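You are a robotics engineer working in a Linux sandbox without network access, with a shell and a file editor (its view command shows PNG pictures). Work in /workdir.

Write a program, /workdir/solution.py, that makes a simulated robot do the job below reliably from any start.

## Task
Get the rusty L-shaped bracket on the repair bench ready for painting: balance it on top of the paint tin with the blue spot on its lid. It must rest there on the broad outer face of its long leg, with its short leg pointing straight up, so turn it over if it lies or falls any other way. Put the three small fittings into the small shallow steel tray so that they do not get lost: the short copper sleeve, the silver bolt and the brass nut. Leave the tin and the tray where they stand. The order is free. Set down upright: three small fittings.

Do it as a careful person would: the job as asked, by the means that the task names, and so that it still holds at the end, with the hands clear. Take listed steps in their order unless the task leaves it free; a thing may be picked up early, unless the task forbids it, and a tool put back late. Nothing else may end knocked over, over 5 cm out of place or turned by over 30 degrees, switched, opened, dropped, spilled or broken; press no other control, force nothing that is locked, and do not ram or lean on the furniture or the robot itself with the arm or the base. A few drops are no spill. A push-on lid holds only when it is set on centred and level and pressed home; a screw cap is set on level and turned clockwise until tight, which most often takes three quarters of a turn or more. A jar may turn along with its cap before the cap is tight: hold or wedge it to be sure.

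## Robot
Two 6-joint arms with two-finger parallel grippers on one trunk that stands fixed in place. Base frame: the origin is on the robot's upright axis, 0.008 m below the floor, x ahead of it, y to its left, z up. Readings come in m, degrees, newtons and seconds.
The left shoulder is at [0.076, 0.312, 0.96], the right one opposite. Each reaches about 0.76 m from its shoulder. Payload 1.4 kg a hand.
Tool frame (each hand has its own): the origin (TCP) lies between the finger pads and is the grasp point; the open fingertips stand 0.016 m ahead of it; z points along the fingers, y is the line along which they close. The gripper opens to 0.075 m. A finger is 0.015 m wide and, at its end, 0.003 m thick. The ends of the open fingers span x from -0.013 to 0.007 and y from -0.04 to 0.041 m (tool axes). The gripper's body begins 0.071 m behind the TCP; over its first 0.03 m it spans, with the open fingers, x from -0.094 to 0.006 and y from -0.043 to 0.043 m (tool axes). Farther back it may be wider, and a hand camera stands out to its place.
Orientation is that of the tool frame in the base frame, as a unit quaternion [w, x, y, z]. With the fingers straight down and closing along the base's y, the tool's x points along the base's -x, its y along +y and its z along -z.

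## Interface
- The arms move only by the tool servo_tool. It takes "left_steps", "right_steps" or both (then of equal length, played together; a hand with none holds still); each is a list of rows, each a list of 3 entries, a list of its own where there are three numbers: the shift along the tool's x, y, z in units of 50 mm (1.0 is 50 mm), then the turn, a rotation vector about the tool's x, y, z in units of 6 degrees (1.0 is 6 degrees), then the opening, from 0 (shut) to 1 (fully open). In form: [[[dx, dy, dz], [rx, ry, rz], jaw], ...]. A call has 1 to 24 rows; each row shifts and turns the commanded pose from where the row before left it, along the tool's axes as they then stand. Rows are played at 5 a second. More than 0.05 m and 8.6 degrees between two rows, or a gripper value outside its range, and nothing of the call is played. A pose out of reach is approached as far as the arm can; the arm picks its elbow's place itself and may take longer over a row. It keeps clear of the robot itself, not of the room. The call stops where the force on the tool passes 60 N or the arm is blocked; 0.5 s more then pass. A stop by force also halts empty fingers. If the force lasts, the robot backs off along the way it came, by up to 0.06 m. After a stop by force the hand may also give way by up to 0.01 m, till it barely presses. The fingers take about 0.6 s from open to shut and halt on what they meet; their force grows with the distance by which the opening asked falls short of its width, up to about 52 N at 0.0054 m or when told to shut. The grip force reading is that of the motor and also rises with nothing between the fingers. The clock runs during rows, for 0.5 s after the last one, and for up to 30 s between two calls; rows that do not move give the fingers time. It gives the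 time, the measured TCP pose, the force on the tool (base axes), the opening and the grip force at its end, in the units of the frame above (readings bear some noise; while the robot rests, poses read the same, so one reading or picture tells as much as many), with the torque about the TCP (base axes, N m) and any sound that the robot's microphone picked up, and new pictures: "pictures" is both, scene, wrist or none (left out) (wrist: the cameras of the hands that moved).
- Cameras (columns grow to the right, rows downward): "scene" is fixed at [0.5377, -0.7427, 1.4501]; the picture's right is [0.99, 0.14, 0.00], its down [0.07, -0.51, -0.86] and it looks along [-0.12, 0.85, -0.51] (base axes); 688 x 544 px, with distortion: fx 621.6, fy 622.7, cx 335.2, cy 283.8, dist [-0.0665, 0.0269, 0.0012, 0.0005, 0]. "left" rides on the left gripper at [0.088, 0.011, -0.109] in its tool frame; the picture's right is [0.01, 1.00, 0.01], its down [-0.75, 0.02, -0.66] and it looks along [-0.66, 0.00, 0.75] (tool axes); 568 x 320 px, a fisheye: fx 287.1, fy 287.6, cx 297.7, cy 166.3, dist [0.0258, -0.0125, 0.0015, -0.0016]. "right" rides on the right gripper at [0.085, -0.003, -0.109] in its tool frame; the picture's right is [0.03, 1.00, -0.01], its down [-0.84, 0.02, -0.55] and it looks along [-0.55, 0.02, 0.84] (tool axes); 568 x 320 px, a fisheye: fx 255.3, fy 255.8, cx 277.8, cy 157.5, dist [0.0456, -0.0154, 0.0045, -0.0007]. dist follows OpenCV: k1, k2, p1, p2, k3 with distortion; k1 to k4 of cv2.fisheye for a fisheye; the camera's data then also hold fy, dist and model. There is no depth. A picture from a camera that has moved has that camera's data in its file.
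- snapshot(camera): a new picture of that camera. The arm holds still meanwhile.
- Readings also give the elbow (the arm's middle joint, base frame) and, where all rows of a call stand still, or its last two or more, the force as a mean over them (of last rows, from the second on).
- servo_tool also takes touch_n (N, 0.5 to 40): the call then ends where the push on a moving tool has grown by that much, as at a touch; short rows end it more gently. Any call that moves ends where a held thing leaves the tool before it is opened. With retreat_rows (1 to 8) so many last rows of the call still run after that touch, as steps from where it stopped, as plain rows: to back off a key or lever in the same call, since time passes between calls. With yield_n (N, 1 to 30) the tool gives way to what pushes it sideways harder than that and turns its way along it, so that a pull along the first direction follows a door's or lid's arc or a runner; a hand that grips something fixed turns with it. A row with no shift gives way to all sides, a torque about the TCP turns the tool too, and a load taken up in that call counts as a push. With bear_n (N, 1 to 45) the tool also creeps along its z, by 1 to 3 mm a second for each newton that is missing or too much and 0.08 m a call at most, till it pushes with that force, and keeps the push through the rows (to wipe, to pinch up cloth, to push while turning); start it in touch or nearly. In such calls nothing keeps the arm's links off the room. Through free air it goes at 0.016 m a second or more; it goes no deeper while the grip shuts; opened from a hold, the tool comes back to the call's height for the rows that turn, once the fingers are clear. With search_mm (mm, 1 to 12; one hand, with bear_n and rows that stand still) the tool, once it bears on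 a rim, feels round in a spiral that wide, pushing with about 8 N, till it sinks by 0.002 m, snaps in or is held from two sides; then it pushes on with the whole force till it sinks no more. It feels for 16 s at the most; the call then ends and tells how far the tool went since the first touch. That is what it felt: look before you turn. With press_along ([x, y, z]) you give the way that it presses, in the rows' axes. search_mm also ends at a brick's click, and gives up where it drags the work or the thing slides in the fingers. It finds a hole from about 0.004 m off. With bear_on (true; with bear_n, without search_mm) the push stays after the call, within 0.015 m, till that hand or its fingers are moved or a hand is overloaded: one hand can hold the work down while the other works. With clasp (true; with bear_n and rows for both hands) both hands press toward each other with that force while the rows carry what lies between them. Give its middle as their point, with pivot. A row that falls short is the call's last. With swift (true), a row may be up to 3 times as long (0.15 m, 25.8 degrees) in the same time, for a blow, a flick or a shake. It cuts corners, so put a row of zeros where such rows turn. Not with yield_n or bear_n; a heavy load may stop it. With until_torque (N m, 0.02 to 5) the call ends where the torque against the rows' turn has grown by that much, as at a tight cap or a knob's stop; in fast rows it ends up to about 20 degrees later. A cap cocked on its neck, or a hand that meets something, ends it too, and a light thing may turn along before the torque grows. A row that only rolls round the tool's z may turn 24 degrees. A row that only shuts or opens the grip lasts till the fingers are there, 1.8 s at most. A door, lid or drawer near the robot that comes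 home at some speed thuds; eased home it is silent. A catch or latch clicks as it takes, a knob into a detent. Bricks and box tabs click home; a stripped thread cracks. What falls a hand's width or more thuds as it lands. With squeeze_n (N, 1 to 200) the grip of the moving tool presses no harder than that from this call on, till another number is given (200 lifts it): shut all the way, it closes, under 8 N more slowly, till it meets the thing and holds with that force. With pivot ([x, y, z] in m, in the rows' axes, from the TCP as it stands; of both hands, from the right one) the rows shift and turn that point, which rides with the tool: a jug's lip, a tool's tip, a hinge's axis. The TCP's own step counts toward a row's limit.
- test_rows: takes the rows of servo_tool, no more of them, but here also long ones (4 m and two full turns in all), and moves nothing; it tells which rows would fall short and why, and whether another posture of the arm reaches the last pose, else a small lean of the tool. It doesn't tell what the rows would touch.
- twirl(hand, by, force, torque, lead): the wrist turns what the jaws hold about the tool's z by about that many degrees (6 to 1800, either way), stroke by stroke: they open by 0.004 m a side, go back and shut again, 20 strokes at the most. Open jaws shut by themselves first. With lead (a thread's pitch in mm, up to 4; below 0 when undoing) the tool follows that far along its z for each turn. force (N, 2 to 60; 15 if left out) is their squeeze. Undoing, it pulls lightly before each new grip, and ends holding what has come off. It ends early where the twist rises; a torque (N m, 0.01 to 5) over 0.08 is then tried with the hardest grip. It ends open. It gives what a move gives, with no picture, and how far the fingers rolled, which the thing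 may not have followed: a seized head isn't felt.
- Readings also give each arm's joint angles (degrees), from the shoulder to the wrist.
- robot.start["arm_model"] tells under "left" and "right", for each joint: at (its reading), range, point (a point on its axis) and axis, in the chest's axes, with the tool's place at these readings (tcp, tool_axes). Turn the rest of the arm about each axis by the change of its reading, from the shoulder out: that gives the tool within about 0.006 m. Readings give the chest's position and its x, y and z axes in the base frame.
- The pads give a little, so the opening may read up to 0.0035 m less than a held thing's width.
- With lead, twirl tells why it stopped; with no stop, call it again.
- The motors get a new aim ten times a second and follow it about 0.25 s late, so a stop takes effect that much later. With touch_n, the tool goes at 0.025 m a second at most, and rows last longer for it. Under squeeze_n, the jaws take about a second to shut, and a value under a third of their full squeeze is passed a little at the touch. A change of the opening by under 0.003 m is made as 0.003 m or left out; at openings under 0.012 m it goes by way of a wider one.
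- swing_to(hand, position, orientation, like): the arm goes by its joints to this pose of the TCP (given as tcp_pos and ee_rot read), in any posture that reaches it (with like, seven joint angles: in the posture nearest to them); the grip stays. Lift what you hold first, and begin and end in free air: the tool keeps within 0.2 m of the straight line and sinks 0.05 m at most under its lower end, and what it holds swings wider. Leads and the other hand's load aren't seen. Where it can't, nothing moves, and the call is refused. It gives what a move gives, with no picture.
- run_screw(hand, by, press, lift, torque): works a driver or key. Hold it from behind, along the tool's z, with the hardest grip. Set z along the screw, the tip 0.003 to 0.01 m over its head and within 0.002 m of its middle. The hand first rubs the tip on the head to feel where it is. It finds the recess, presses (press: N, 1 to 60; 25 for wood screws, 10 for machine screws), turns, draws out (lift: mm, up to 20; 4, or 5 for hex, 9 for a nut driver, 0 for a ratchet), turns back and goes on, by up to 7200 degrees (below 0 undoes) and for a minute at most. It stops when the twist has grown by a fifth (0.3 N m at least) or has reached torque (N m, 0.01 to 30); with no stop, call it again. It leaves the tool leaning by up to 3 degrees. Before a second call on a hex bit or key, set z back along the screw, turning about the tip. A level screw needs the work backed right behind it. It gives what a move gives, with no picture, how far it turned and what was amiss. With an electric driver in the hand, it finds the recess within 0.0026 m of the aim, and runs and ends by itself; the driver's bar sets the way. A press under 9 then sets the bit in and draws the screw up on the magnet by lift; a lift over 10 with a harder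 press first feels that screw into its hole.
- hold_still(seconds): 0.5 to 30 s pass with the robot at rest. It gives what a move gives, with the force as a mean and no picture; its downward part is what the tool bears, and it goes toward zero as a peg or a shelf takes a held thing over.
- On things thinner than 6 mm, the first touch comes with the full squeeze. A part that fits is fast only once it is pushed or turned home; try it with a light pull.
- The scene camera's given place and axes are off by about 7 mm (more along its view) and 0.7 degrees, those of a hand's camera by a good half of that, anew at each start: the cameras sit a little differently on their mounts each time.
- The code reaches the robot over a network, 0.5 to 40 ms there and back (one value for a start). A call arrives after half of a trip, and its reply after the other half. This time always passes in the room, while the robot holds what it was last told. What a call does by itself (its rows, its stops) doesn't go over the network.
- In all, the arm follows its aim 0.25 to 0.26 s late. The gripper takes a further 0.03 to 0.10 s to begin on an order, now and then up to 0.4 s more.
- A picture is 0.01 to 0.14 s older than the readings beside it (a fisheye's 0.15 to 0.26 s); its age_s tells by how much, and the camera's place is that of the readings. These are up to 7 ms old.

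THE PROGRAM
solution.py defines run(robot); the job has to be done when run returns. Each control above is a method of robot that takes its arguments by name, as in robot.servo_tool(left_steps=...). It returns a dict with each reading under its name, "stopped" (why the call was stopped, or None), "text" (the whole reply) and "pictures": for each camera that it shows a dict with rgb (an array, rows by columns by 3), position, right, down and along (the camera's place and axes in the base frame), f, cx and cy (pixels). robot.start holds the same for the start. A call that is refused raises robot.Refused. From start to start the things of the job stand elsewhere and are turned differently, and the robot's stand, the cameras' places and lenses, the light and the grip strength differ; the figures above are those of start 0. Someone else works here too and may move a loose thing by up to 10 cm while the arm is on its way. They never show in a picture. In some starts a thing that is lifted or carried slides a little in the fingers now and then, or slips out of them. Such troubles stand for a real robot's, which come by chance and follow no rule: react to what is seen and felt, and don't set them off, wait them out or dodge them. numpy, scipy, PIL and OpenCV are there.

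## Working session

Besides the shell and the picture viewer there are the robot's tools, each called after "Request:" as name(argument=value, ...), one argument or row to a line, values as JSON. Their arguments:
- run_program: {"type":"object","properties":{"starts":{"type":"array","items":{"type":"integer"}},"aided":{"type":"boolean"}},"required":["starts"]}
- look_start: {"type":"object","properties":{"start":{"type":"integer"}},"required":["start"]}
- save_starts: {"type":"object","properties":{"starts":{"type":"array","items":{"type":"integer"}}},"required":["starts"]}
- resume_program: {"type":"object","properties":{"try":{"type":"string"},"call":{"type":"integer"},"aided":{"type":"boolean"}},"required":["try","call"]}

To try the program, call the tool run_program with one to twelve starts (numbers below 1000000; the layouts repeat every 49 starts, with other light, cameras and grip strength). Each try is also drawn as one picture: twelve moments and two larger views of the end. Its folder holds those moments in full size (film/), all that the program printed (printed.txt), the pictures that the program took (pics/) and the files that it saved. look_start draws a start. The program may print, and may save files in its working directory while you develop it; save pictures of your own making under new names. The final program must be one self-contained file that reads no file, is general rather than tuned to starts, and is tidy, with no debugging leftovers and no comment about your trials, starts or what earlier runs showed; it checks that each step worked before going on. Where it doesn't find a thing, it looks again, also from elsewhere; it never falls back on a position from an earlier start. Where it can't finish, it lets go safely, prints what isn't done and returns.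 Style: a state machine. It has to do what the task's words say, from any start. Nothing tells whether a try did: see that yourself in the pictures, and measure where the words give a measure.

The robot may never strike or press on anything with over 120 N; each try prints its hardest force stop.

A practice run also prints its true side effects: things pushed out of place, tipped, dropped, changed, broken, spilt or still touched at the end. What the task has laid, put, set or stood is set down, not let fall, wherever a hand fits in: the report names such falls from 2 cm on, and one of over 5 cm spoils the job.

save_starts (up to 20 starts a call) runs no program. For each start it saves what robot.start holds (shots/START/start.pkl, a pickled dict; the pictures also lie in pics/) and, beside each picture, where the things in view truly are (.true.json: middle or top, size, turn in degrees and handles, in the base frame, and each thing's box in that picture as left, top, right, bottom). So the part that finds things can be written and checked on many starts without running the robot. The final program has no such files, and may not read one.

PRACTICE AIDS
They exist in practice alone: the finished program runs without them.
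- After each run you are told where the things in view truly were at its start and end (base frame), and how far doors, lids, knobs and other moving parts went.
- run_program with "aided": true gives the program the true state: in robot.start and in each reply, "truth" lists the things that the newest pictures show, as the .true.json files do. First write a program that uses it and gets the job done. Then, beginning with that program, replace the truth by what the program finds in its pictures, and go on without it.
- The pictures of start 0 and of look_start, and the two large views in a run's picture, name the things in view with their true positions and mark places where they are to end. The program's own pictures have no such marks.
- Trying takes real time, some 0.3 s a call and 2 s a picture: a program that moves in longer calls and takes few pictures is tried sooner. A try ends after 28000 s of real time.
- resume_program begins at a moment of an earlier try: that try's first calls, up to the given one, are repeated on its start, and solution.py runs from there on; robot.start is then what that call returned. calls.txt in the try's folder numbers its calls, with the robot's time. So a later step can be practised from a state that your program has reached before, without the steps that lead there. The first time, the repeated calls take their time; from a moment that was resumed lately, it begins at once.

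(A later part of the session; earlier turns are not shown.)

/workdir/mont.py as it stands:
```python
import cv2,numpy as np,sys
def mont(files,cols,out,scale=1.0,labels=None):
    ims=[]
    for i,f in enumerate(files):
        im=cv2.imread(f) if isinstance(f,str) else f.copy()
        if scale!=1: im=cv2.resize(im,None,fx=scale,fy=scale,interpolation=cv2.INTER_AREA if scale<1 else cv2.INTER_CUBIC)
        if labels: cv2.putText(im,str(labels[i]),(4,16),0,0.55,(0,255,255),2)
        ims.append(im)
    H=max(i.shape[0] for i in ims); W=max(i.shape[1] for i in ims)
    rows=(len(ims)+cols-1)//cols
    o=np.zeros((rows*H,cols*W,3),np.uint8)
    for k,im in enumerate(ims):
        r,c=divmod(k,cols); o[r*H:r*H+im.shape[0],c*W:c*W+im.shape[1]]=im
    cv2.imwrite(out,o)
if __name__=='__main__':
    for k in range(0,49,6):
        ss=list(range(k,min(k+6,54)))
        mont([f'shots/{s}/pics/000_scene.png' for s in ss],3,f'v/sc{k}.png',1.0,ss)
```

```bash
cd /workdir; cat src/k_plan*
```

```text
# ---------------------------------------------------------------------------------------- planning

STAND_OFF = 45 * MM     # from this distance the hand goes straight to a place
HOVER = 6 * MM          # from this height it goes straight down
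BEARING = 11 * MM       # so much too low it aims, to press on a thing with a few newtons


@dataclass
class Visit:
    """How the hand comes to a thing, or leaves it."""

    tool: np.ndarray    # the hand's pose at the thing
    back: np.ndarray    # the direction in which it draws back
    opening: float

    @property
    def outside(self):
        return shifted(self.tool, STAND_OFF * self.back)


@dataclass
class Transfer:
    """One pick and place."""

    arm: Arm
    thing: Thing
    width: float
    take: Visit
    put: Visit
    placed: Thing       # the thing as it is to stand
    support: Thing      # what it is to stand on
    cost: float = 0.0
    dragged: bool = False


def pinches(thing, dragging):
    """Where the fingers may meet a thing, in its own frame: rows of centre, closing direction, width and cost."""
    def rows(part, centres, directions, misfit=0.0):
        centres, directions = np.array(centres, float), np.array(directions, float)
        table = np.c_[directions, np.ptp(part.corners @ directions.T, axis=0), misfit + np.zeros(len(directions))]
        return [np.r_[centre[:3] * MM, sign * row[:3], row[3], row[4] + centre[3]]
                for centre in centres for row in table for sign in (1, -1)]

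    kind = thing.kind
    if kind is BRACKET:
        long_leg, short_leg = kind.parts
        found = (rows(short_leg, [(-77.5, y, z, abs(y) / 10 + abs(z - 36) / 25) for y in (-7, 0, 7) for z in (20, 32, 42, 52)], [(1, 0, 0)])
                 + rows(short_leg, [(-74, 0, z, abs(z - 32) / 20) for z in (20, 32, 42, 50)], [(0, 1, 0)], 5.0)
                 + rows(long_leg, [(-20, 0, 2.5, 1)], [(0, 0, 1)]))
        along = [(x, 0, 2.5, 1 + abs(x + 20) / 20) for x in (-48, -20, 10, 40, 68)]
        if dragging or thing.rest > 2:
            found += rows(long_leg, along, [(0, 1, 0)])
        if thing.rest:
            found += rows(long_leg, along, [(0, 0, 1)])
        return np.array(found)
    if kind is BOLT:
        slants = np.array([-16, -8, 0, 8, 16]) * (2 if dragging else 1) * DEG
        centres = [(x, 0, 0, abs(x + 5) / 15) for x in (-11, -5, 4, 13, 21)]
        return np.array(rows(kind.parts[1], centres, turn(X, slants)[..., Y], 2 * np.abs(slants))
                        + rows(Solid(kind.corners), [(0, 0, 0, 1.5)], [kind.rests[0][X, :3]]))
    around = np.arange(0, 180, 7.5) * DEG
    directions = turn(Z, around)[..., X]
    if kind is NUT:
        return np.array(rows(kind.parts[0], [(0, 0, 0, 0)], directions, (np.abs(around % (60 * DEG) / DEG - 30) / 14) ** 2))
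    return np.array(rows(kind.parts[0], [(0, 0, z, abs(z - 1) / 8) for z in (-7, -3, 1, 5, 9)], directions))


def holds(thing, dragging=False):
    """All the ways of holding a thing as it rests: the tool's poses, the widths and the costs."""
    table = pinches(thing, dragging)
    slant = np.abs(table[:, 3:6] @ thing.pose[Z, :3])
    table = table[slant < max(slant.min() + 0.1, 0.6 if dragging and thing.kind is BOLT else 0.3)]
    which, lean = grid(np.arange(len(table)), np.r_[-78:-44:2, -44:72:4] * DEG).T
    table = table[which.astype(int)]
    closing = table[:, 3:6] @ thing.pose[:3, :3].T
    sideways = unit(np.cross(UP, closing))
    rotation = np.stack([sideways, closing, np.cross(sideways, closing)], -1) @ turn(Y, lean)
    tools = make_pose(rotation, thing.outward(table[:, :3]) - rotation @ [0.5 * MM, 0, 10 * MM])
    widths = table[:, 6] * thing.size
    tools[:, Z, 3] += np.maximum(thing.foot + 0.8 * MM - fingertip_height(tools, widths), 0)
    return tools, widths, table[:, 7] + 4 * np.abs(closing[:, Z])


def presses(thing, shoulder):
    """The same for laying the shut fingers flat on top of a fitting. So the hand reaches farthest."""
    if thing.kind is BOLT:
        along = np.array([-12, -4, 4, 12, 20]) * MM
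        spots, costs = thing.outward(grid(along, [0], [0])) + BOLT.parts[1].high[Z] * UP, np.abs(along) / (10 * MM)
    else:
        spots, costs = np.array([[*thing.position[:2], thing.corners[:, Z].max()]]), np.zeros(1)
    overlaps = np.array([9, 11, 13, 15, 18, 22] if thing.kind is SLEEVE else [5, 9, 13]) * MM
    spot, overlap, aside, pitch, roll = grid(np.arange(len(spots)), overlaps, np.arange(-42, 43, 6) * DEG,
                                             np.r_[34:54:4, 54:75:2] * DEG, [-90 * DEG, 90 * DEG]).T
    x, y, _ = thing.position - shoulder
    heading = turn(Z, np.arctan2(y, x) + aside)
    rotation = heading @ turn(Y, np.pi - pitch) @ turn(Z, roll)
    tips = spots[spot.astype(int)] + heading[..., X] * overlap[:, None]
    costs = costs[spot.astype(int)] + 8 * ramp(overlap, overlaps[-1], overlaps[0]) ** 3 + 3 * ramp(pitch, 60 * DEG, 30 * DEG)
    return make_pose(rotation, tips - rotation[..., Z] * 16 * MM), np.zeros(len(tips)), costs


def awkwardness(arm, joints):
    """The cost of postures; infinite where they are out of reach."""
    margin = arm.margin(joints)
    lean = np.pi - joints[..., 1:4].sum(-1)
    cost = (0.6 * (lean - 20 * DEG) ** 2 + 0.5 * joints[..., 4] ** 2 + 0.12 * joints[..., 5] ** 2
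            + 0.8 * ramp(margin, 12 * DEG, 0) + 2 * ramp(joints[..., 2], 60 * DEG, 20 * DEG) ** 2
            + sum(3 * ramp(length(joints - tried), 30 * DEG, 0) for tried in arm.tried))
    return np.where(margin > 0, cost, np.inf)


def tightness(gaps):
    return np.where(gaps > 1 * MM, 4 * ramp(gaps, 14 * MM, 0) ** 2 + 6 * ramp(gaps, 6 * MM, 0) ** 2, np.inf)


def standing(thing, frame, places, rest=0, step=10, tilt=0.0):
    """The thing's poses at the given places of a frame, turned every way.

    With a tilt, it stands on an edge, so much short of being turned over, and will rock into place."""
    rotation = thing.kind.rests[rest][:3, :3]
    rotation = rotation_matrix(at_most(np.cross(rotation @ thing.pose[Z, :3], UP), tilt)) @ rotation
    resting = make_pose(rotation, -(thing.kind.corners @ rotation[Z]).min() * thing.size * UP)
    ways = make_pose(turn(Z, np.arange(0, 360, step) * DEG)) @ resting
    return (frame @ make_pose(position=places)[:, None] @ ways).reshape(-1, 4, 4)


class Planner:
    """Chooses the arm, the grip and the place for moving a thing."""

    NO_ROOM = 80.0

    def __init__(self, world):
        self.world = world

    def supposing(self, thing):
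        """A planner for the world as it would be with this thing in it."""
        world = copy.copy(self.world)
        world.things = {**world.things, thing.kind: thing}
        return Planner(world)

    def shortlist(self, costs, count):
        """The cheapest choices, followed by others at random."""
        order = np.argsort(costs)
        return np.r_[order[:count // 2], self.world.random.permutation(order[count // 2:])[:count // 2]]

    def hand_costs(self, arm, tools, widths, others, extra, most):
        """Adds the costs of the hand's poses to the extra ones. Only so many poses are tried; the rest are ruled out."""
        joints = arm.linkage.inverse(tools)
        camera = (tools @ arm.hand.mount[:, 3])[:, Z] - self.world.height
        costs = extra + awkwardness(arm, joints) + ramp(camera, 28 * MM, 10 * MM)
        tried = np.flatnonzero(np.isfinite(costs) & (camera > 10 * MM))
        tried = tried[self.shortlist(costs[tried], most)]
        spare = np.minimum(2 * widths[tried], 10 * MM)
        around, below = self.world.gaps(arm, joints[tried], widths[tried] + spare, things=others)
        clear = below + spare / 2 * np.abs(tools[tried, Z, Y]) > 0
        totals = np.full(len(tools), np.inf)
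        totals[tried[clear]] = (costs[tried] + tightness(around))[clear]
        return totals

    def grips(self, arm, thing, dragging=False):
        """The holds that this arm can take."""
        tools, widths, costs = holds(thing, dragging)
        costs = self.hand_costs(arm, tools, widths, self.world.apart_from(thing.kind), costs, 900)
        usable = np.flatnonzero(np.isfinite(costs))
        spare = (20 if thing.kind is BRACKET else 4) * MM
        own, _ = self.world.gaps(arm, arm.linkage.inverse(tools[usable]), widths[usable] + spare, things=[thing])
        usable = usable[own > 0.5 * MM]
        return tools[usable], widths[usable], costs[usable]

    def visit(self, arm, thing, tool, width, lifted=True):
        """The roomiest straight way for the hand to and from a thing, and for the thing in the hand."""
        others = self.world.apart_from(thing.kind)
        upward = unit(UP - tool[Z, Y] * tool[:3, Y])
        best, best_room = None, 0.0
        for share in (0.25, 0.0, 0.6, 1.0):
            back = unit((1 - share) * upward - share * tool[:3, Z])
            shifts = np.linspace(0, STAND_OFF, 10)[:, None] * back
            joints = arm.linkage.inverse(shifted(tool, shifts))
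            if arm.margin(joints).min() < 0:
                continue
            passing = self.room(thing, shifted(thing.pose, shifts * lifted))
            loaded = passing[1:].min() + max(2 * MM - passing[0], 0)
            for spare in np.array([26, 16, 10]) * MM:
                opening = min(width + spare, FULL_OPENING)
                empty = self.world.gaps(arm, joints, opening, things=others + [thing])[0].min()
                room = min(empty, 8 * MM) * min(loaded, 8 * MM)
                if empty > 0.5 * MM and room > 1.15 * best_room:
                    best, best_room = Visit(tool, back, opening), room
        return best

    def transfers(self, thing, goals, goal_costs, support, given=None):
        """Yields ways of taking the thing to different goals, cheap ones first.

        Where grips are given for each arm, they count as taken already."""
        grips = given or {arm: self.grips(arm, thing) for arm in self.world.arms}
        heights = np.unique(goals[:, Z].round(4), axis=0)
        choices = []
        for arm, (tools, widths, costs) in grips.items():
            held = invert(thing.pose) @ tools
            lowest = carry(held, [arm.hand.mount[:3, 3], PALM_EDGE]) @ heights[:, :3].T + heights[:, 3]
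            from_above = np.flatnonzero((lowest.min(1) > self.world.height + 10 * MM).any(1))
            grip, goal = grid(from_above[self.shortlist(costs[from_above], 80)], self.shortlist(goal_costs, 1200)).astype(int).T
            puts = goals[goal] @ held[grip]
            totals = self.hand_costs(arm, puts, widths[grip], self.world.apart_from(thing.kind), costs[grip] + goal_costs[goal], 1500)
            choices += [(totals[k], arm, grip[k], goals[goal[k]], puts[k]) for k in np.flatnonzero(np.isfinite(totals))]
        apart, turned = (0.12, 0.4) if support.kind is MACHINES else (thing.kind.radius / 2 + 4 * MM, np.inf)
        takes, offered, failures = {}, [], 0
        for cost, arm, grip, goal, put_tool in sorted(choices, key=lambda choice: choice[0]):
            if any(length((goal - other)[:3, 3]) < apart and np.abs(goal - other).max() < turned for other in offered):
                continue
            tool, width = grips[arm][0][grip], grips[arm][1][grip]
            if (arm, grip) not in takes:
                takes[arm, grip] = Visit(tool, UP, width) if given else self.visit(arm, thing, tool, width)
            if takes[arm, grip] and failures < 60:
                placed = replace(thing, pose=goal)
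                put = self.visit(arm, placed, put_tool, width)
                failures += put is None
                if put:
                    offered.append(goal)
                    yield Transfer(arm, thing, width, takes[arm, grip], put, placed, support, cost)

    def room(self, thing, poses):
        """The thing's distance from all the others, at each pose."""
        skin = carry(poses, thing.kind.skin * thing.size)
        return np.min([other.gap(skin, 0.0, 80 * MM) for other in self.world.apart_from(thing.kind)], 0)

    def goals(self, thing):
        """The poses in which the job wants the thing, their costs, and what it then stands on."""
        if thing.kind is BRACKET:
            tin = self.world.things[TIN]
            poses = standing(thing, tin.pose, np.array([[0, 0, TIN_LID * tin.size]]), step=5)
            which, drawn_in = grid(np.arange(len(poses)), np.array([0, 8, 16, 22]) * MM).T
            poses = poses[which.astype(int)] @ make_pose(position=np.outer(BRACKET_BALANCE + drawn_in, [-thing.size, 0, 0]))
            return poses, tightness(self.room(thing, shifted(poses, 14 * MM * UP))) + (drawn_in / (9 * MM)) ** 2, tin
        tray = self.world.things[TRAY]
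        places = grid(np.linspace(-36, 36, 15), np.linspace(-19, 19, 9), [0]) * MM * tray.size + TRAY_FLOOR * UP
        poses = standing(thing, tray.pose, places, step=15)
        room = self.room(thing, poses)
        poses, room = poses[room > MM], room[room > MM]
        return poses, tightness(room) + self.crowding(thing, poses, carry(tray.pose, places[::2] + 5 * MM * UP)), tray

    def crowding(self, thing, poses, spots):
        """For each pose, the cost of the room that it leaves at the best spots for the fittings that follow."""
        count = len(self.to_follow(thing))
        free = np.min([other.gap(spots[:, None], 0.0) for other in self.world.apart_from(thing.kind)], 0)
        free = np.minimum(free, Solid(thing.kind.corners).distance(carry(invert(poses), spots))) - 12 * MM
        if count > 1:
            free = np.minimum(free, np.minimum(free[:, None], length(spots[:, None] - spots) - 24 * MM).max(2))
        return 3 * count * tightness(free.max(1, initial=1.1 * MM))

    def to_follow(self, thing):
        """The fittings that will have to share the tray with this thing."""
        return [kind for kind in FITTINGS if thing.kind in FITTINGS and kind is not thing.kind and not self.world.in_tray(kind)]

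    def later_costs(self, placed):
        """What it would cost to set down the remaining fittings, however they may then be held."""
        if not self.to_follow(placed):
            return 0.0
        later, kind = self.supposing(placed), self.to_follow(placed)[0]
        thing = Thing(kind, kind.rests[0])
        grips = dict.fromkeys(self.world.arms, holds(thing))
        transfer = next(later.transfers(thing, *later.goals(thing), grips), None)
        return transfer.cost + later.later_costs(transfer.placed) if transfer else self.NO_ROOM

    def to_goal(self, thing, given=None):
        return self.transfers(thing, *self.goals(thing), given)

    def best_to_goal(self, thing, given=None):
        choices = itertools.islice(self.to_goal(thing, given), 6 if self.to_follow(thing) else 1)
        return min(choices, key=lambda transfer: transfer.cost + 2 * self.later_costs(transfer.placed), default=None)

    def make_room(self, thing):
        """Shifts a fitting within the tray if it leaves no room for this one."""
        inside = [other for other in self.world.apart_from(thing.kind) if thing.kind in self.to_follow(other) and self.world.in_tray(other.kind)]
        if not inside or self.later_costs(inside[0]) < self.NO_ROOM:
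            return None
        shifts = filter(None, map(self.best_to_goal, inside))
        return next((transfer for transfer in shifts if self.later_costs(transfer.placed) < self.NO_ROOM), None)

    def spot_costs(self, thing, poses, shoulder, radius):
        """The costs of leaving the thing on the bench: it should lie free, and within the radius of the shoulder."""
        room = self.room(thing, poses)
        from_edge = self.world.things[MACHINES].inward(carry(poses, thing.kind.corners))[..., X].min(1) - BENCH_TOP.low[X]
        costs = (25 * np.maximum(length((poses[:, :3, 3] - shoulder)[:, :2]) - radius, 0) + 4 * ramp(room, 80 * MM, 0)
                 + 2 * ramp(from_edge, 0.1, 0) + 2 * length(poses[:, :3, 3] - thing.position))
        return np.where((room > 8 * MM) & (from_edge > 20 * MM), costs, np.inf)

    def to_bench(self, thing, rests, shoulder, given=None):
        bench = self.world.things[MACHINES]
        places = grid(np.arange(-0.29, -0.06, 0.04), np.arange(-0.62, 0.4, 0.04), [0])
        places = places[length(bench.outward(places) - thing.position) < 0.5]
        ways = [(rest, tilt * DEG) for rest in rests for tilt in ((0,) if rest == thing.rest else (0, 12, 24))]
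        poses = np.concatenate([standing(thing, bench.pose, places, rest, 20, tilt) for rest, tilt in ways])
        costs = self.spot_costs(thing, poses, shoulder, 0.47) + 3 * np.repeat(ways, len(poses) // len(ways), 0)[:, 1]
        return self.transfers(thing, poses[np.isfinite(costs)], costs[np.isfinite(costs)], bench, given)

    def goal_shoulder(self, thing):
        target = self.world.things[TIN if thing.kind is BRACKET else TRAY].position
        return min((arm.linkage.base for arm in self.world.arms), key=lambda base: length(base - target))

    def righting(self, thing):
        """Sets a thing that has fallen over upright on the bench, or at least one step nearer to that."""
        for rests in [[0], [1, 2], [3]][:(0, 1, 1, 2, 3)[thing.rest]]:
            transfer = next(self.to_bench(thing, rests, self.goal_shoulder(thing)), None)
            if transfer:
                return transfer
        return None

    def relay(self, thing):
        """Moves the thing to a spot from which it can go on with another grip or the other arm."""
        for transfer in itertools.islice(self.to_bench(thing, [thing.rest], self.goal_shoulder(thing)), 14):
            later = self.supposing(transfer.placed)
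            if next(later.to_goal(transfer.placed), None) or later.righting(transfer.placed):
                return transfer
        return None

    def swivel(self, thing):
        """Takes the bracket's short leg or the bolt's shank with the jaws askew, so that it swings round as they shut."""
        if thing.kind not in (BRACKET, BOLT) or thing.rest > 0:
            return None
        hinge = make_pose(position=thing.outward(thing.kind.parts[1].corners).mean(0))
        choices = []
        for angle in np.array([-36, -24, -12, 12, 24, 36]) * DEG:
            poses = hinge @ make_pose(turn(Z, np.linspace(0, angle, 10))) @ invert(hinge) @ thing.pose
            room, turned = self.room(thing, poses), replace(thing, pose=poses[-1])
            transfer = room.min() >= min(room[0], 8 * MM) and (next(self.to_goal(turned), None) or self.relay(turned))
            take = transfer and transfer.width < 10 * MM and self.visit(transfer.arm, thing, transfer.take.tool, 20 * MM)
            if take:
                cost = transfer.cost + 4 * abs(angle) + 15 * abs(take.tool[Z, Y])
                choices.append(replace(transfer, thing=thing, take=take, cost=cost))
        return min(choices, key=lambda choice: choice.cost, default=None)

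    def best_slide(self, arm, thing, tool, width):
        """The straight shift along the bench that leaves the thing best placed, and the cost of that place."""
        directions = turn(Z, np.arange(-90, 91, 10) * DEG) @ unit((arm.linkage.base - thing.position) * [1, 1, 0])
        longest = 120 * MM
        if width == 0 and thing.kind is SLEEVE:
            # The sleeve lags behind the fingers. They would tip it if their ends came over its bore.
            overlap = (carry(tool, [16 * MM * UP])[0] - thing.position) @ unit(tool[:3, Z] * [1, 1, 0])
            longest = max(4 * (overlap - 8 * MM), 14 * MM)
        shifts = (directions[:, None] * np.linspace(0, longest, 16)[:, None]).reshape(-1, 3)
        joints, poses = arm.linkage.inverse(shifted(tool, shifts)), shifted(thing.pose, shifts)
        gaps, _ = self.world.gaps(arm, joints, width, things=self.world.apart_from(thing.kind))
        room = self.room(thing, poses)
        clear = (gaps >= min(gaps[0], 10 * MM)) & (room >= min(room[0], 4 * MM)) & (arm.margin(joints) > 0)
        clear = np.logical_and.accumulate(clear.reshape(len(directions), -1), 1).ravel() & (length(shifts) > 10 * MM + longest / 10)
        costs = np.where(clear, self.spot_costs(thing, poses, arm.linkage.base, 0.45 if thing.rest else 0.62), np.inf)
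        if width == 0 and (thing.kind is BOLT or thing.rest):
            # Under a finger, a round thing rolls unless it goes lengthwise.
            across = length(np.cross(directions, thing.pose[:3, X if thing.kind is BOLT else Z]))
            costs += np.repeat(across + 12 * ramp(across, 0.52, 0.8), len(shifts) // len(directions))
        return shifts[costs.argmin()], costs.min()

    def touch(self, arm, thing, tool):
        """The roomiest straight way for the shut fingers to and from the top of a thing."""
        def room(back):
            joints = arm.linkage.inverse(shifted(tool, np.linspace(HOVER * UP, STAND_OFF * back, 8)))
            gaps, _ = self.world.gaps(arm, joints, 0.0, things=self.world.apart_from(thing.kind))
            return (gaps.min() > MM and arm.margin(joints).min() > 0) * np.minimum(gaps, 15 * MM).sum()

        back = max((unit(UP - share * tool[:3, Z]) for share in (0.4, 0.0, 1.0, 2.5)), key=room)
        return Visit(tool, back, 0.0) if room(back) > 0 else None

    def drag(self, thing):
        """Slides a thing along the bench that is hemmed in, or too far off to be lifted."""
        choices, transfers = [], []
        for arm in self.world.arms:
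            choices += [(cost, arm, tool, width) for tool, width, cost in zip(*self.grips(arm, thing, dragging=True))]
            if thing.kind in FITTINGS:
                tools, widths, costs = presses(thing, arm.linkage.base)
                costs = self.hand_costs(arm, tools, widths, self.world.apart_from(thing.kind), costs, 900)
                choices += [(cost, arm, tool, 0.0) for tool, cost in zip(tools, costs) if np.isfinite(cost)]
        for k in self.shortlist([choice[0] for choice in choices], 24):
            cost, arm, tool, width = choices[k]
            shift, spot_cost = self.best_slide(arm, thing, tool, width)
            placed = replace(thing, pose=shifted(thing.pose, shift))
            take, put = (self.visit(arm, there, hand, width, lifted=False) if width else self.touch(arm, there, hand)
                         for there, hand in ((thing, tool), (placed, shifted(tool, shift))))
            if take and put and np.isfinite(spot_cost):
                transfers.append(Transfer(arm, thing, width, take, put, placed, self.world.things[MACHINES], cost + spot_cost, True))
        return min(transfers, key=lambda transfer: transfer.cost, default=None)

    def next_transfer(self, things):
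        """What to do next: bring a thing to its goal, or else prepare for that."""
        direct = [transfer for thing in things for transfer in itertools.islice(self.to_goal(thing), 1)]
        if direct:
            return self.best_to_goal(direct[0].thing) or direct[0]
        steps = (step(thing) for step in (self.righting, self.make_room, self.relay, self.swivel, self.drag) for thing in things)
        return next(filter(None, steps), None)
```

```bash
cd /workdir; cat src/l_job*; cat devtail.py; cat dev.py
```

```text
# ----------------------------------------------------------------------------------- state machine

class State(enum.Enum):
    START = enum.auto()
    SURVEY = enum.auto()
    FIND = enum.auto()
    INSPECT = enum.auto()
    CHOOSE = enum.auto()
    APPROACH = enum.auto()
    GRIP = enum.auto()
    PRESS = enum.auto()
    DRAG = enum.auto()
    LIFT = enum.auto()
    CARRY = enum.auto()
    REPLAN = enum.auto()
    SET_DOWN = enum.auto()
    RELEASE = enum.auto()
    RECOVER = enum.auto()
    CHECK = enum.auto()
    FINISH = enum.auto()
    DONE = enum.auto()


class Job:
    """Each state has a method of the same name, which does one step, checks it and returns the next state."""

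    MOST_SETBACKS = 12
    MOST_TRIES = 10
    MOST_REPLANS = 4

    def __init__(self, robot):
        self.robot = robot
        self.world = World(robot)
        self.things = self.world.things
        self.finder = Finder(self.world)
        self.planner = Planner(self.world)
        self.plan = None        # the transfer under way
        self.visit = None       # set while the hand is down among the things
        self.target = None      # the pose that the hand is making for
        self.trouble = None
        self.sweeps = [(-35, 0, 30), (-70, 60, 85), (-50, -15, 45)]
        self.tries = Counter()
        self.setbacks = self.replans = self.checks = 0

    def run(self):
        state = State.START
        while state is not State.DONE:
            note(state.name)
            try:
                state = getattr(self, state.name.lower())()
            except (Trouble, self.robot.Refused) as trouble:
                print(f"{state.name}: {trouble}")
                note("TROUBLE", trouble)
                self.trouble = trouble
                self.setbacks += 1
                state = State.RECOVER

    def start(self):
        for arm in self.world.arms:
            raised = shifted(arm.pose, max(1.02 - arm.pose[Z, 3], 0) * UP)
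            arm.follow([*arm.linkage.inverse(np.linspace(arm.pose, raised, 4)), self.world.home(arm)])
            arm.anchor_aim()
        return State.SURVEY

    def survey(self):
        """Looks round from above. The hands stay high till the bench and the tall things on it are found."""
        if not self.sweeps:
            return State.FINISH
        self.world.sweep(self.sweeps.pop(0))
        if not self.finder.locate_bench(tolerance=30):
            return State.SURVEY
        self.finder.look_for(TIN)
        self.finder.locate_bench(tolerance=6)
        for kind in LOOSE:
            self.finder.find(kind)
        self.finder.find_cards()
        return State.INSPECT if TIN in self.things and (CARDS in self.things or len(self.sweeps) < 2) else State.SURVEY

    def find(self):
        kind = self.finder.missing[0]
        self.finder.look_for(kind)
        self.finder.find(kind)
        return State.INSPECT

    def inspect(self):
        if self.finder.missing:
            return State.FIND
        for kind in LOOSE:
            if kind in self.finder.unsure:
                self.finder.inspect(kind)
                return State.INSPECT
        return State.CHOOSE

    def is_done(self, kind):
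        if kind is not BRACKET:
            return self.world.in_tray(kind) and self.things[kind].rest == 0
        if BRACKET not in self.things or TIN not in self.things:
            return False
        bracket, tin = self.things[BRACKET], self.things[TIN]
        off_centre = length(bracket.outward([[BRACKET_BALANCE, 0, 0]]) - tin.outward([TIN_LID * UP]))[0]
        return bracket.rest == 0 and off_centre < 30 * MM

    def undone(self):
        return [kind for kind in (*FITTINGS, BRACKET) if not self.is_done(kind)]

    def choose(self):
        waiting = [self.things[kind] for kind in self.undone()
                   if kind in self.things and GOAL[kind] in self.things and self.tries[kind] < self.MOST_TRIES]
        self.plan = self.planner.next_transfer(waiting)
        if self.plan is None:
            return State.FINISH if self.checks >= (3 if self.undone() else 1) else State.CHECK
        note("plan", self.plan.thing.kind.name, self.plan.thing.rest, "drag" if self.plan.dragged else self.plan.support.kind.name, self.plan.arm.side, round(self.plan.cost, 1), "w", round(self.plan.width / MM), [((self.plan.arm.linkage.inverse(v.tool) / DEG).round(), round(v.opening / MM), round(v.tool[Z, Y], 2)) for v in (self.plan.take, self.plan.put)])
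        self.tries[self.plan.thing.kind] += 1
        self.checks = self.replans = 0
        return State.APPROACH

    def look_from(self, visit):
        """Brings the hand in front of a place, and checks in a picture that nothing there has moved."""
        arm, self.target = self.plan.arm, visit.tool
        self.world.travel(arm, arm.linkage.inverse(visit.outside))
        arm.settle(visit.outside)
        view = self.world.photograph(arm)
        if arm.load is not None:
            self.check_load(view)
        moved = self.finder.review([view], visit.tool[:3, 3])
        if moved:
            raise Trouble(f"the {moved[0].name} is not where it was")

    def approach(self):
        plan = self.plan
        self.world.park(self.world.other(plan.arm))
        plan.arm.set_jaws(plan.take.opening)
        self.look_from(plan.take)
        thing = self.things[plan.thing.kind]
        plan.take.tool, plan.thing = shifted(plan.take.tool, thing.position - plan.thing.position), thing
        return State.GRIP if plan.width else State.PRESS

    def grip(self):
        plan, arm, take, kind = self.plan, self.plan.arm, self.plan.take, self.plan.thing.kind
        self.visit = take
        self.finder.doubt(kind)
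        # Jaws that close on a slant come lower as they narrow.
        spare, slant = take.opening - plan.width, abs(take.tool[Z, Y])
        short = arm.feel_towards(shifted(take.tool, slant * spare / 2 * UP), -take.back)
        while slant > 0.1 and spare > 5 * MM and short < 5 * MM:
            spare = max(spare - 12 * MM, 5 * MM)
            arm.set_jaws(plan.width + spare)
            short = arm.feel_towards(shifted(take.tool, slant * spare / 2 * UP), -UP, beyond=2 * MM)
        note("arrived", round(short / MM, 1), (take.tool - arm.pose)[:3, 3] / MM, rotation_vector((invert(take.tool) @ arm.pose)[:3, :3]) / DEG)
        if short > 5 * MM:
            raise Trouble(f"the hand was held up on its way to the {kind.name}")
        for squeeze in (20, 200) if kind is BRACKET else (35,):
            arm.set_jaws(0, squeeze_n=squeeze)
        note("shut", arm.opening, round(plan.width, 4), arm.reply[arm.side + "_grasp_force"])
        if not self.fingers_hold():
            raise Trouble(f"the fingers did not meet the {kind.name} as they should")
        miss = (invert(take.tool) @ arm.pose)[:3, 3] * [1, 0, 1]
        plan.thing = replace(plan.thing, pose=take.tool @ invert(plan.put.tool) @ plan.placed.pose)
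        arm.load = replace(plan.thing, pose=shifted(invert(take.tool) @ plan.thing.pose, -miss))
        del self.things[kind]
        self.finder.unsure.discard(kind)
        return State.DRAG if plan.dragged else State.LIFT

    def fingers_hold(self):
        opening, width = self.plan.arm.opening, self.plan.width
        return max(0 if self.plan.dragged else 0.9 * width - 4 * MM, MM) < opening < 1.1 * width + 3 * MM

    def check_load(self, view):
        arm = self.plan.arm
        if not self.fingers_hold():
            raise Slipped(f"the {arm.load.kind.name} is not in the fingers")
        arm.load = self.finder.in_hand(arm, view)

    def lower(self, visit):
        """Goes in over a place and then down till the hand is held up; returns how far above the place that is."""
        arm, self.visit = self.plan.arm, visit
        short = arm.feel_towards(shifted(visit.tool, HOVER * UP), -visit.back)
        short = short + HOVER if short > 3 * MM else arm.feel_towards(visit.tool, -UP, beyond=10 * MM)
        note("down", round(short / MM, 1), (visit.tool - arm.pose)[:3, 3] / MM, arm.reply[arm.side + "_ft_force"])
        return short

    def press(self):
        arm, take, kind = self.plan.arm, self.plan.take, self.plan.thing.kind
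        self.finder.doubt(kind)
        if self.lower(take) > 9 * MM:
            raise Trouble(f"the hand was held up on its way to the {kind.name}")
        arm.feel_towards(shifted(take.tool, -BEARING * UP), -UP)
        return State.DRAG

    def drag(self):
        plan, arm = self.plan, self.plan.arm
        plan.put.tool = shifted(plan.take.tool, (plan.put.tool - plan.take.tool)[:3, 3] * [1, 1, 0])
        self.visit = plan.put
        arm.tried.append(arm.joints)
        bearing = 0.0 if plan.width else -BEARING * UP
        arm.glide(shifted(plan.take.tool, bearing), shifted(plan.put.tool, bearing), pace=0.12)
        if arm.load is not None:
            arm.feel_towards(plan.put.tool, -UP, beyond=2 * MM)
        arm.relax()
        return State.RELEASE

    def lift(self):
        """A thing that slides far on the way up is put back, to be taken anew."""
        arm = self.plan.arm
        taken = arm.load
        self.draw_back()
        self.check_load(self.world.photograph(arm))
        if length((arm.load.pose @ invert(taken.pose))[:3, 3]) > 12 * MM:
            self.replans = self.MOST_REPLANS
            self.turn_back()
        return State.CARRY

    def turn_back(self):
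        plan = self.plan
        plan.put, plan.placed, plan.support = copy.copy(plan.take), plan.thing, self.things[MACHINES]

    def draw_back(self):
        visit, self.visit = self.visit, None
        if visit is not None:
            self.plan.arm.glide(shifted(visit.tool, (self.plan.arm.pose - visit.tool)[:3, 3]), visit.outside)

    def carry(self):
        plan = self.plan
        self.look_from(plan.put)
        support = self.things[plan.support.kind]
        plan.placed = replace(plan.placed, pose=shifted(plan.placed.pose, support.position - plan.support.position))
        plan.support = support
        arriving = replace(plan.placed, pose=plan.put.tool @ plan.arm.load.pose)
        if length(arriving.corners - plan.placed.corners).max() > 6 * MM and self.replans < self.MOST_REPLANS:
            return State.REPLAN
        plan.put.tool = shifted(plan.put.tool, plan.placed.position - arriving.position)
        return State.SET_DOWN

    def replan(self):
        """Finds a new place for the thing as it now lies in the fingers: its goal, else the bench, else where it was."""
        plan, arm, held = self.plan, self.plan.arm, self.plan.arm.held
        grip = {arm: (arm.pose[None], np.array([plan.width]), np.zeros(1))}
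        self.replans += 1
        new = None
        if not self.finder.unsure:
            new = self.planner.best_to_goal(held, grip) if self.replans < self.MOST_REPLANS - 1 else None
            for rest in range(len(held.kind.rests)):
                new = new or next(self.planner.to_bench(held, [rest], arm.linkage.base, grip), None)
        if new is None:
            self.turn_back()
        else:
            plan.put, plan.placed, plan.support = new.put, new.placed, new.support
        note("replan", new is not None, plan.support.kind.name, plan.placed.rest)
        return State.CARRY

    def set_down(self):
        arm = self.plan.arm
        if self.lower(self.plan.put) > (15 if arm.load.kind is BRACKET else 7) * MM and self.replans < self.MOST_REPLANS:
            raise Trouble(f"the {arm.load.kind.name} met something on its way down")
        arm.relax()
        return State.RELEASE

    def release(self):
        plan, arm, kind = self.plan, self.plan.arm, self.plan.thing.kind
        arm.load, self.things[kind] = None, plan.placed.settled
        if not plan.dragged:
            self.finder.last_at_rest[kind] = self.things[kind]
        self.finder.doubt(kind)
        self.open_and_draw_back()
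        self.target = None
        return State.INSPECT

    def open_and_draw_back(self):
        if self.visit is not None:
            self.plan.arm.set_jaws(self.visit.opening)
            self.draw_back()

    def recover(self):
        """Backs the hand away. With a thing in it, a new place is sought; without, things are looked at again."""
        if self.setbacks > self.MOST_SETBACKS:
            return State.FINISH
        if not self.finder.searches:
            return State.SURVEY if self.world.views else State.START
        if self.target is not None:
            self.plan.arm.tried.append(self.plan.arm.linkage.inverse(self.target))
            self.target = None
        if self.plan is not None and self.plan.arm.load is not None:
            arm = self.plan.arm
            if self.fingers_hold() and not isinstance(self.trouble, Slipped):
                self.draw_back()
                return State.REPLAN
            self.finder.lose(arm.held)
            arm.load = None
        self.open_and_draw_back()
        return State.INSPECT

    def check(self):
        """A last look at the tray and at the tin, and at whatever seems not to be done."""
        self.checks += 1
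        self.finder.unsure.update(kind for kind in self.undone() if kind in self.things)
        for kind in (TIN, TRAY):
            if kind in self.things:
                self.finder.review(self.finder.look_at(self.things[kind], 1), self.things[kind].position)
        return State.INSPECT

    def let_go(self):
        """Lowers what is still held till it rests on something, and opens the hand."""
        arm = self.plan and self.plan.arm
        if arm and arm.load is not None:
            with suppress(Trouble):
                arm.feel_towards(shifted(arm.pose, (self.world.height - arm.held.foot) * UP), -UP, beyond=5 * MM)
            arm.relax()
            arm.load, self.visit = None, Visit(arm.pose, UP, self.plan.width + 16 * MM)
        self.open_and_draw_back()

    def finish(self):
        """Takes the hands clear and tells what is not done."""
        for step in [self.let_go] + [partial(self.world.park, arm) for arm in self.world.arms]:
            with suppress(Trouble, self.robot.Refused):
                step()
        for kind in self.undone():
            print(f"Not done: the {kind.name} does not rest upright {'on' if kind is BRACKET else 'in'} the {GOAL[kind].name}.")
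        if not self.undone():
            print("Done: the bracket rests on the tin and the fittings are in the tray.")
        return State.DONE


def run(robot):
    Job(robot).run()


# ---- development recorder
import pickle as _pk, time as _tm, traceback as _tb
class _Rec:
    def __init__(s, r):
        s._r = r; s.start = r.start; s.Refused = r.Refused
        if not {"left", "right"} <= set(r.start["pictures"]):
            a, b = r.snapshot(camera="left"), r.snapshot(camera="right"); s.start = {**r.start, "pictures": {**a["pictures"], **b["pictures"]}}
        s.log = [("start", {}, dict(s.start))]
    def __getattr__(s, n):
        def f(**k):
            o = getattr(s._r, n)(**k); s.log.append((n, k, dict(o))); return o
        return f
_run = run
_NOTES = []
def note(*a): _NOTES.append(f"[{len(_REC.log) - 1}] " + " ".join(str(x) for x in a))
_SNAP = []; _ph = World.photograph
def _p2(s, arm):
    v = _ph(s, arm)
    if v.tints is not None:
        w = copy.copy(v); w.hand = copy.copy(v.hand); w.hand.errors = v.hand.errors.copy(); w.tints = v.tints.astype(np.float16)
        d = dict(w.__dict__); h = dict(w.hand.__dict__); h["nominal"] = h["nominal"].base; h["lens"] = h["lens"].__dict__; d["hand"] = h
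        _SNAP.append(dict(call=len(_REC.log) - 1, view=d, load=arm.load and (arm.load.kind.name, arm.load.pose, arm.load.size), things={k.name: (t.pose, t.size) for k, t in s.things.items()}, h=s.height, truth={t["name"]: t for t in arm.reply.get("truth", []) if "centre" in t}))
    return v
World.photograph = _p2
def run(robot):
    global _REC
    np.set_printoptions(suppress=True, precision=3, linewidth=200, legacy="1.25")
    _REC = _Rec(robot); t = _tm.process_time()
    try: _run(_REC)
    except Exception: print(_tb.format_exc()[-700:])
    finally:
        note("cpu", round(_tm.process_time() - t))
        _pk.dump(_SNAP, open("snap.pkl", "wb")); _pk.dump(_REC.log, open("log.pkl", "wb")); open("notes.txt", "w").write("\n".join(_NOTES) + "\n")
import os;os.environ['OMP_NUM_THREADS']='1';os.environ['OPENBLAS_NUM_THREADS']='1'
import glob,pickle,sys,time,json
for _f in sorted(glob.glob('/workdir/src/[a-z]_*.py')): exec(compile(open(_f).read(),_f,'exec'))
from mont import mont
np.set_printoptions(suppress=True,precision=3,linewidth=170)
def truth(s):
    T={}
    for c in ['left','right','scene']:
        for x in json.load(open(f'/workdir/shots/{s%49}/pics/000_{c}.true.json'))['things']:
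            if 'centre' in x: T[x['name']]=x
    return T
def note(*a): print(*a)
def loadlog(r): return pickle.load(open(glob.glob(f'/workdir/runs/{r}/log.pkl')[-1],'rb'))
def pics(r,sel=None,cols=4,scale=.85,out='v/a.png'):
    ims=[];lb=[];k=0
    for i,(n,a,d) in enumerate(loadlog(r)):
        for c,p in d['pictures'].items():
            if i:
                if sel is None or k in sel: ims.append(p['rgb'][::-1,::-1,::-1] if c!='scene' else p['rgb'][...,::-1]);lb.append(f'{k}:{i}{c[0]}')
                k+=1
    mont(ims,cols,out,scale,lb)
class End(BaseException): pass
class Replay:
    class Refused(Exception): pass
    def __init__(s,r,stop=None): s.all=loadlog(r);s.start=s.all[0][2];s.i=0;s.stop=stop or len(s.all)-1
    @property
    def log(s): return s.all[:s.i+1]
    def __getattr__(s,n):
        def f(**k):
            if s.i>=s.stop: raise End()
            s.i+=1;return s.all[s.i][2]
        return f
def truths(L):
    T={}
    for _,_,r in L:
        for t in r.get('truth',[]):
            if 'centre' in t: T.setdefault(t['name'],t)
    return T
def calib(r,n=99,inc=False):
    L=loadlog(r)
    if isinstance(L[0],dict): L=[(0,0,d) for d in L if d['tag'] in('v','start')]
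    H=[HandModel(s,L[0][2]) for s in('left','right')];C=Calibration(H)
    V=[(h,d,i) for i,(_,_,d) in enumerate(L) if i for h in H if h.side in d['pictures']][:n]
    for h in H: h.find_fingertips([d['pictures'][h.side]['rgb'] for g,d,_ in V if g is h][:9])
    first=10 if any(g is H[1] for g,_,_ in V[:10]) else len(V)
    for k,(h,d,i) in enumerate(V):
        v=View(h,d);v.call=i;v.truth={t['name']:t for t in d.get('truth',[]) if 'centre' in t};C.add(v)
        if k==first-1: C.adjust(30);C.find_height();C.adjust(6)
        elif k>=first: C.adjust()
    C.adjust(3)
    return C,{**truth(int(r.split('start')[1])),**truths(L)}
def blob(C,p,ch,r=.05):
    O=[]
    for v in C.views:
        m=(paints(v.rgb)[...,ch]>.5).astype(np.uint8);n,lab,st,mid=cv2.connectedComponentsWithStats(m);op=v.hand.open_view(.075);op[[0,-1]]=0;op[:,[0,-1]]=0
        for k in range(1,n):
            if st[k,4]<12: continue
            d=unit(v.rays(np.argwhere(lab==k)[:,::-1]).mean(0))
            if length(np.cross(d,p-v.eye))<r and op[lab==k].all(): O.append((v.eye,d))
    if len(O)<2: return None
    E,D=map(np.array,zip(*O));P=np.eye(3)-D[:,:,None]*D[:,None];x=np.array(p)
    for s in (.03,.02,.01,.005,.003,.002,.001,.001):
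        e=length(np.cross(D,x-E));w=1/(1+(e/s)**2)**2;x=np.linalg.solve((P*w[:,None,None]).sum(0),np.einsum('n,nij,nj->i',w,P,E))
    return x if (e<.002).sum()>=3 else None
NAMES={BOLT:'large bolt',NUT:'large brass nut',SLEEVE:'large coupling',TRAY:'drip tray',BRACKET:'rusty bracket',TIN:'bedroom paint tin',CARDS:'card stand'}
def cached(r):
    f=f'/workdir/v/c_{r}.pkl'
    if not os.path.exists(f):
        C,T=calib(r);M=locate_machines(C.views[:18],C.height)
        pickle.dump((C.views,C.height,M.pose,T),open(f,'wb'))
    V,h,Mp,T=pickle.load(open(f,'rb'));M=Thing(MACHINES,Mp)
    a,b=(np.array(T[k]['centre']) for k in('paint shaker start button','wire wheel'))
    G=Mp@invert(make_pose(turn(Z,np.arctan2(*(b-a)[1::-1])-np.arctan2(-.685,-.104)),a-[0,0,.05]))
    th={k:Thing(k,G@make_pose(turn(Z,T[n]['yaw']*DEG),T[n]['centre'][:2]+[a[2]-.05])@k.rests[0]) for k,n in NAMES.items()}
    return V,h,M,th,T
SETS=['010_start0']+[f'011_start{s}' for s in(1,3,6,8,14,19,27,40)]
def crop(v,img,p,half,px=110):
    c=v.project(p);s=px/(2*half*270/length(p-v.eye));A=np.array([[-s,0,px/2+s*c[0]],[0,-s,px/2+s*c[1]]])
    return cv2.warpAffine(img,A,(px,px),flags=cv2.INTER_CUBIC),A
def bestviews(V,t,n):
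    P=t.outward(t.kind.corners);return sorted([v for v in V if sample(v.hand.open_view(v.opening),v.project(P)).mean()>.9],key=lambda v:length(v.eye-t.position))[:n]
def draw(v,things,p,half,px=190):
    im,A=crop(v,np.clip(v.rgb[...,::-1]*1.2,0,255).astype(np.uint8),p,half,px)
    for t in things:
        for part,_ in t.kind.looks:
            for q in v.project(t.outward(outline(t,part,v)[0]))@A[:,:2].T+A[:,2]: cv2.circle(im,tuple((q*4).astype(int).tolist()),3,(255,255,0),-1,cv2.LINE_AA,2)
    return im
def yaw(t): return np.arctan2(t.pose[1,0],t.pose[0,0])/DEG
def dyaw(a,b):
    r=a.kind.repeat/DEG;return 0 if r==0 else (yaw(a)-yaw(b)+r/2)%r-r/2
def labelled(r):
    """views with per-view true things (mapped to the calibration's gauge)"""
    V,h,M,th,T=cached(r);g=M.outward(grid(np.arange(-.33,0,.015),np.arange(-.66,.6,.015),[0]))
    G=th[TIN].pose@invert(make_pose(turn(Z,T[NAMES[TIN]]['yaw']*DEG),T[NAMES[TIN]]['centre']));z0=T[NAMES[TIN]]['foot_top_z'][0];cur=dict(T)
    for v in V:
        v.compare_with_wood(g);cur.update(v.truth);v.things={}
        for k,n in NAMES.items():
            t=cur[n];P=G@make_pose(turn(Z,(t['yaw']+30*(k is NUT))*DEG)@k.rests[0][:3,:3],t['centre'])
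            size=t['size'][0]/np.ptp(k.corners[:,0]) if k is not CARDS else 1
            P[2,3]=h+(t['foot_top_z'][0] if k in (TRAY,BRACKET,CARDS) else t['centre'][2])-z0
            v.things[k]=Thing(k,P,size,seen=n in v.truth,score=t['tilt'])
    return V,M
def replay(r,stop,quiet=True):
    """re-runs the Job on a logged run up to call `stop` (code must be unchanged in its calls)"""
    global note
    old=note
    if quiet: note=lambda *a: None
    J=Job(Replay(r,stop))
    try: J.run()
    except End: pass
    note=old
    return J
KINDS={k.name:k for k in (*LOOSE,CARDS,MACHINES,UNSEEN)}
def _obj(c,d): o=object.__new__(c);o.__dict__.update(d);return o
def snaps(r):
    """views with .call .load .things .truth .h"""
    out=[];cur={}
    for s in pickle.load(open(f'/workdir/runs/{r}/snap.pkl','rb')):
        v=s['view']
            h=v['hand'];v=_obj(View,v);v.hand=_obj(HandModel,{**h,'nominal':Linkage(h['nominal']),'lens':_obj(Lens,h['lens'])})
        v.tints=v.tints.astype(np.float32);v.call=s['call'];v.h=s['h'];cur={**cur,**s['truth']};v.truth=cur;v.shown=set(s['truth'])
        v.things={KINDS[n]:Thing(KINDS[n],*p) for n,p in s['things'].items()}
        v.load=s['load'] and Thing(KINDS[s['load'][0]],v.tool@s['load'][1],s['load'][2]);out.append(v)
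    return out
def world_at(r,call=9999):
    """World as believed at the last picture before `call`, arms at home"""
    V=[v for v in snaps(r) if v.call<=call];W=World(Replay(r));W.calibration.height=V[-1].h;W.things.update(V[-1].things)
    for a in W.arms:
        a.hand=[v.hand for v in V if v.hand.side==a.side][-1]
        P=a.linkage.forward(W.home(a));a.reply=dict(a.reply,**{a.side+'_tcp_pos':P[:3,3],a.side+'_ee_rot':np.roll(Rotation.from_matrix(P[:3,:3]).as_quat(),1)})
    W.views.extend(V);return W
```

```bash
cd /workdir; cat show.py; echo ----; cat t33.py; echo ----; cat t34.py; echo ----; cat t35.py; echo ---; cat t36.py; echo ---; cat t13.py; ls runs | tr '\n' ' '; df -h /workdir | tail -1
```

```text
#!/usr/bin/env python
"""compact digest of runs: show.py 014 [verbose-level]"""
import sys,glob,re
lv=int(sys.argv[2]) if len(sys.argv)>2 else 0
for f in sorted(glob.glob(f'/workdir/runs/{sys.argv[1]}*/notes.txt')):
    print('==',f.split('/')[-2])
    out=[]
    for l in open(f):
        l=l.strip();w=l.split(' ',1)[1] if ' ' in l else l
        if re.fullmatch('[A-Z_]+',w): continue
        k=w.split()[0]
        if lv<2 and k=='confirm': continue
        if lv<1 and k in('inspect','find','in','arrived','shut'): continue
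        l=re.sub(r'array\(|\)|\(|copper |brass |silver |rusty |paint |steel ','',l);l=re.sub(r'\s+',' ',l).replace('[ ','[').replace(' ]',']').replace(' ,',',').replace('.,',',').replace('.]',']').replace(', ',',')
        l=re.sub(r'(?<![\d.])([1-9]\d*\.\d)\d+',r'\1',l)
        out.append(l[:170])
    print('\n'.join(out))
----
"""t33.py RUN:KIND:call,call ... crops with believed outlines"""
from dev import *
ims=[];lb=[]
for a in sys.argv[1:]:
    r,k,cs=a.split(':');k=globals()[k];V=snaps(r)
    for c in map(int,cs.split(',')):
        i=max(i for i,v in enumerate(V) if v.call<=c);v=V[i];n=V[min(i+1,len(V)-1)]
        t=v.load if v.load is not None and v.load.kind is k else n.things.get(k) or v.things[k]
        ims.append(draw(v,[t],t.position,k.radius+.025,300));lb.append(f'{r[9:]}:{v.call} t{v.truth.get(NAMES[k],{}).get("tilt")}')
mont(ims,4,'v/a.png',1,lb)
----
"""placement errors of fittings relative to the tray: planned vs true, inspected vs true"""
from dev import *
def rel(v,k):
    t,T=v.truth[NAMES[k]],v.truth['drip tray'];return (np.array(t['centre'])-T['centre'])[:2],t['tilt']
def mid(t): return t.outward([(t.kind.corners.min(0)+t.kind.corners.max(0))/2])[0]
for r in sorted(sum((glob.glob('runs/'+a) for a in sys.argv[1:]),[])):
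    r=r[5:];V=snaps(r);o=[]
    for k in FITTINGS:
        for i in range(1,len(V)-2):
            if V[i-1].load is not None and V[i-1].load.kind is k and V[i].load is None and k in V[i].things and TRAY in V[i].things:
                p=V[i].things[k];T=V[i].things[TRAY]
                if length(p.position-T.position)>.06: continue
                tr,tilt=rel(V[i+1],k);ax=p.pose[:2,:2] if k is BOLT else np.eye(2)
                e1=(tr-(mid(p)-T.position)[:2])@ax/MM;q=V[i+2].things.get(k);e2=(tr-(mid(q)-V[i+2].things[TRAY].position)[:2])@ax/MM if q and TRAY in V[i+2].things else np.array([99,99])
                d=length(np.array(V[i+1].truth['drip tray']['centre'])-V[i-1].truth['drip tray']['centre'])/MM
                o.append(f'{k.name[-4:]} {e1[0]:.0f},{e1[1]:.0f}/{e2[0]:.0f},{e2[1]:.0f} t{V[i-1].truth[NAMES[k]]["tilt"]}>{tilt}'+(f' TRAY{d:.0f}' if d>2 else ''))
    print(r[:3],r[9:],' | '.join(o),[V[-1].truth[NAMES[k]]['tilt'] for k in FITTINGS])
----
"""t35.py RUN KIND: hand track round the set-down, gaps to the tray"""
from dev import *
r=sys.argv[1];k=globals()[sys.argv[2]];V=snaps(r);L=loadlog(r)
i=[i for i in range(1,len(V)) if V[i-1].load is not None and V[i-1].load.kind is k and V[i].load is None][-1]
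W=world_at(r,V[i+2].call);arm=[a for a in W.arms if a.side==V[i-1].hand.side][0];arm.slack=V[i-1].slack
T=W.things[TRAY];print('tray before/after',V[i-1].things[TRAY].position*1e3,V[i].things[TRAY].position*1e3,T.position*1e3,T.size,'true',V[i-1].truth['drip tray']['centre'],V[i+1].truth['drip tray']['centre'],V[i+1].truth['drip tray']['size'])
T=V[i].things[TRAY];held=invert(V[i-1].tool)@V[i-1].load.pose;p=V[i].things[k];print('found',(W.things[k].position-p.position)/MM)
for c in range(V[i-1].call,V[i].call):
    if arm.side+'_steps' not in L[c][1]: break
    arm.reply=L[c][2];print(c,((arm.pose@held)[:3,3]-p.position).round(4)/MM,arm.opening,'gap %.1f'%(W.gaps(arm,arm.joints[None],arm.opening,things=[T])[0][0]/MM))
print('y',arm.pose[:3,1],'z',V[i-1].tool[:3,2])
---
"""outward slide of the hand round set-downs"""
from dev import *
import re
R=[]
for r in sorted(sum((glob.glob('runs/'+a) for a in sys.argv[1:]),[])):
    L=loadlog(r[5:]);kind=None
    for l in open(r+'/notes.txt'):
        m=re.match(r'\[(\d+)\] (\w+) ?(.*)',l)
        if not m: continue
        if m[2]=='plan': kind=m[3];side='left' if ' left ' in l else 'right'
        if m[2]=='RELEASE' and 'bracket' not in kind and 'drag' not in kind:
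            c=int(m[1]);P=np.array([L[i][2][side+'_tcp_pos'] for i in range(c-6,c+2)]);b=np.array([.06,.3 if side=='left' else -.3,0]);u=unit((P[-1]-b)*[1,1,0])
            z=(P[:,2]-P[-3,2])/MM;k=np.argmax(z<.6);o=(P-P[k])@u/MM;R.append([5-k,o[k]-o[max(k-1,0)],o[-3],o[-2]-o[-3],o[-1]-o[-2]])
R=np.array(R);print(len(R),'steps after touch, slide in touch step, after it, relax, open\n',R.mean(0),R.std(0),R.max(0))
---
from dev import *
L=loadlog(sys.argv[1]);a,b=int(sys.argv[2]),int(sys.argv[3])
for i in range(a,b+1):
    n,k,d=L[i]
    if n=='snapshot': continue
    s='left' if ('left_steps' in k or k.get('hand')=='left') else 'right'
    rows=k.get(s+'_steps',[])
    sh=np.sum([r[0] for r in rows],0)*50 if rows else 0
    print(i,n[:5],s[0],len(rows),np.round(sh,1),'t',d['time_s'],np.array(d[s+'_tcp_pos'])*1000,d[s+'_ft_force'],d[s+'_grip_width'],d[s+'_grasp_force'],d['stopped'] or '',[ (t['name'][-7:],t['centre'],t['yaw'],t['tilt']) for t in d.get('truth',[]) if 'centre' in t and any(w in t['name'] for w in sys.argv[4:])] if d['pictures'] else '', d.get('sound',''))
004_start0 005_start0 006_start0 006_start2 006_start5 006_start8 007_start21 008_start21 009_start0 009_start8 010_start0 011_start1 011_start14 011_start19 011_start27 011_start3 011_start40 011_start6 011_start8 012_start0 012_start1 013_start0 013_start1 014_start1 014_start2 014_start3 014_start4 015_start2 015_start3 015_start5 015_start6 015_start7 015_start9 016_start14 016_start16 016_start19 016_start32 016_start40 016_start8 017_start40 018_start28 018_start33 018_start35 018_start40 018_start44 018_start47 019_start19 020_start14 020_start15 020_start19 020_start28 020_start35 020_start40 021_start11 021_start14 021_start15 021_start17 021_start20 021_start22 021_start27 021_start28 021_start36 021_start45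 022_start10 022_start11 022_start12 022_start13 022_start14 022_start15 022_start18 022_start4 023_start14 024_start14 024_start23 024_start24 024_start25 024_start26 024_start29 024_start30 024_start40 /dev/vda        252G   12G   71G  14% /
```

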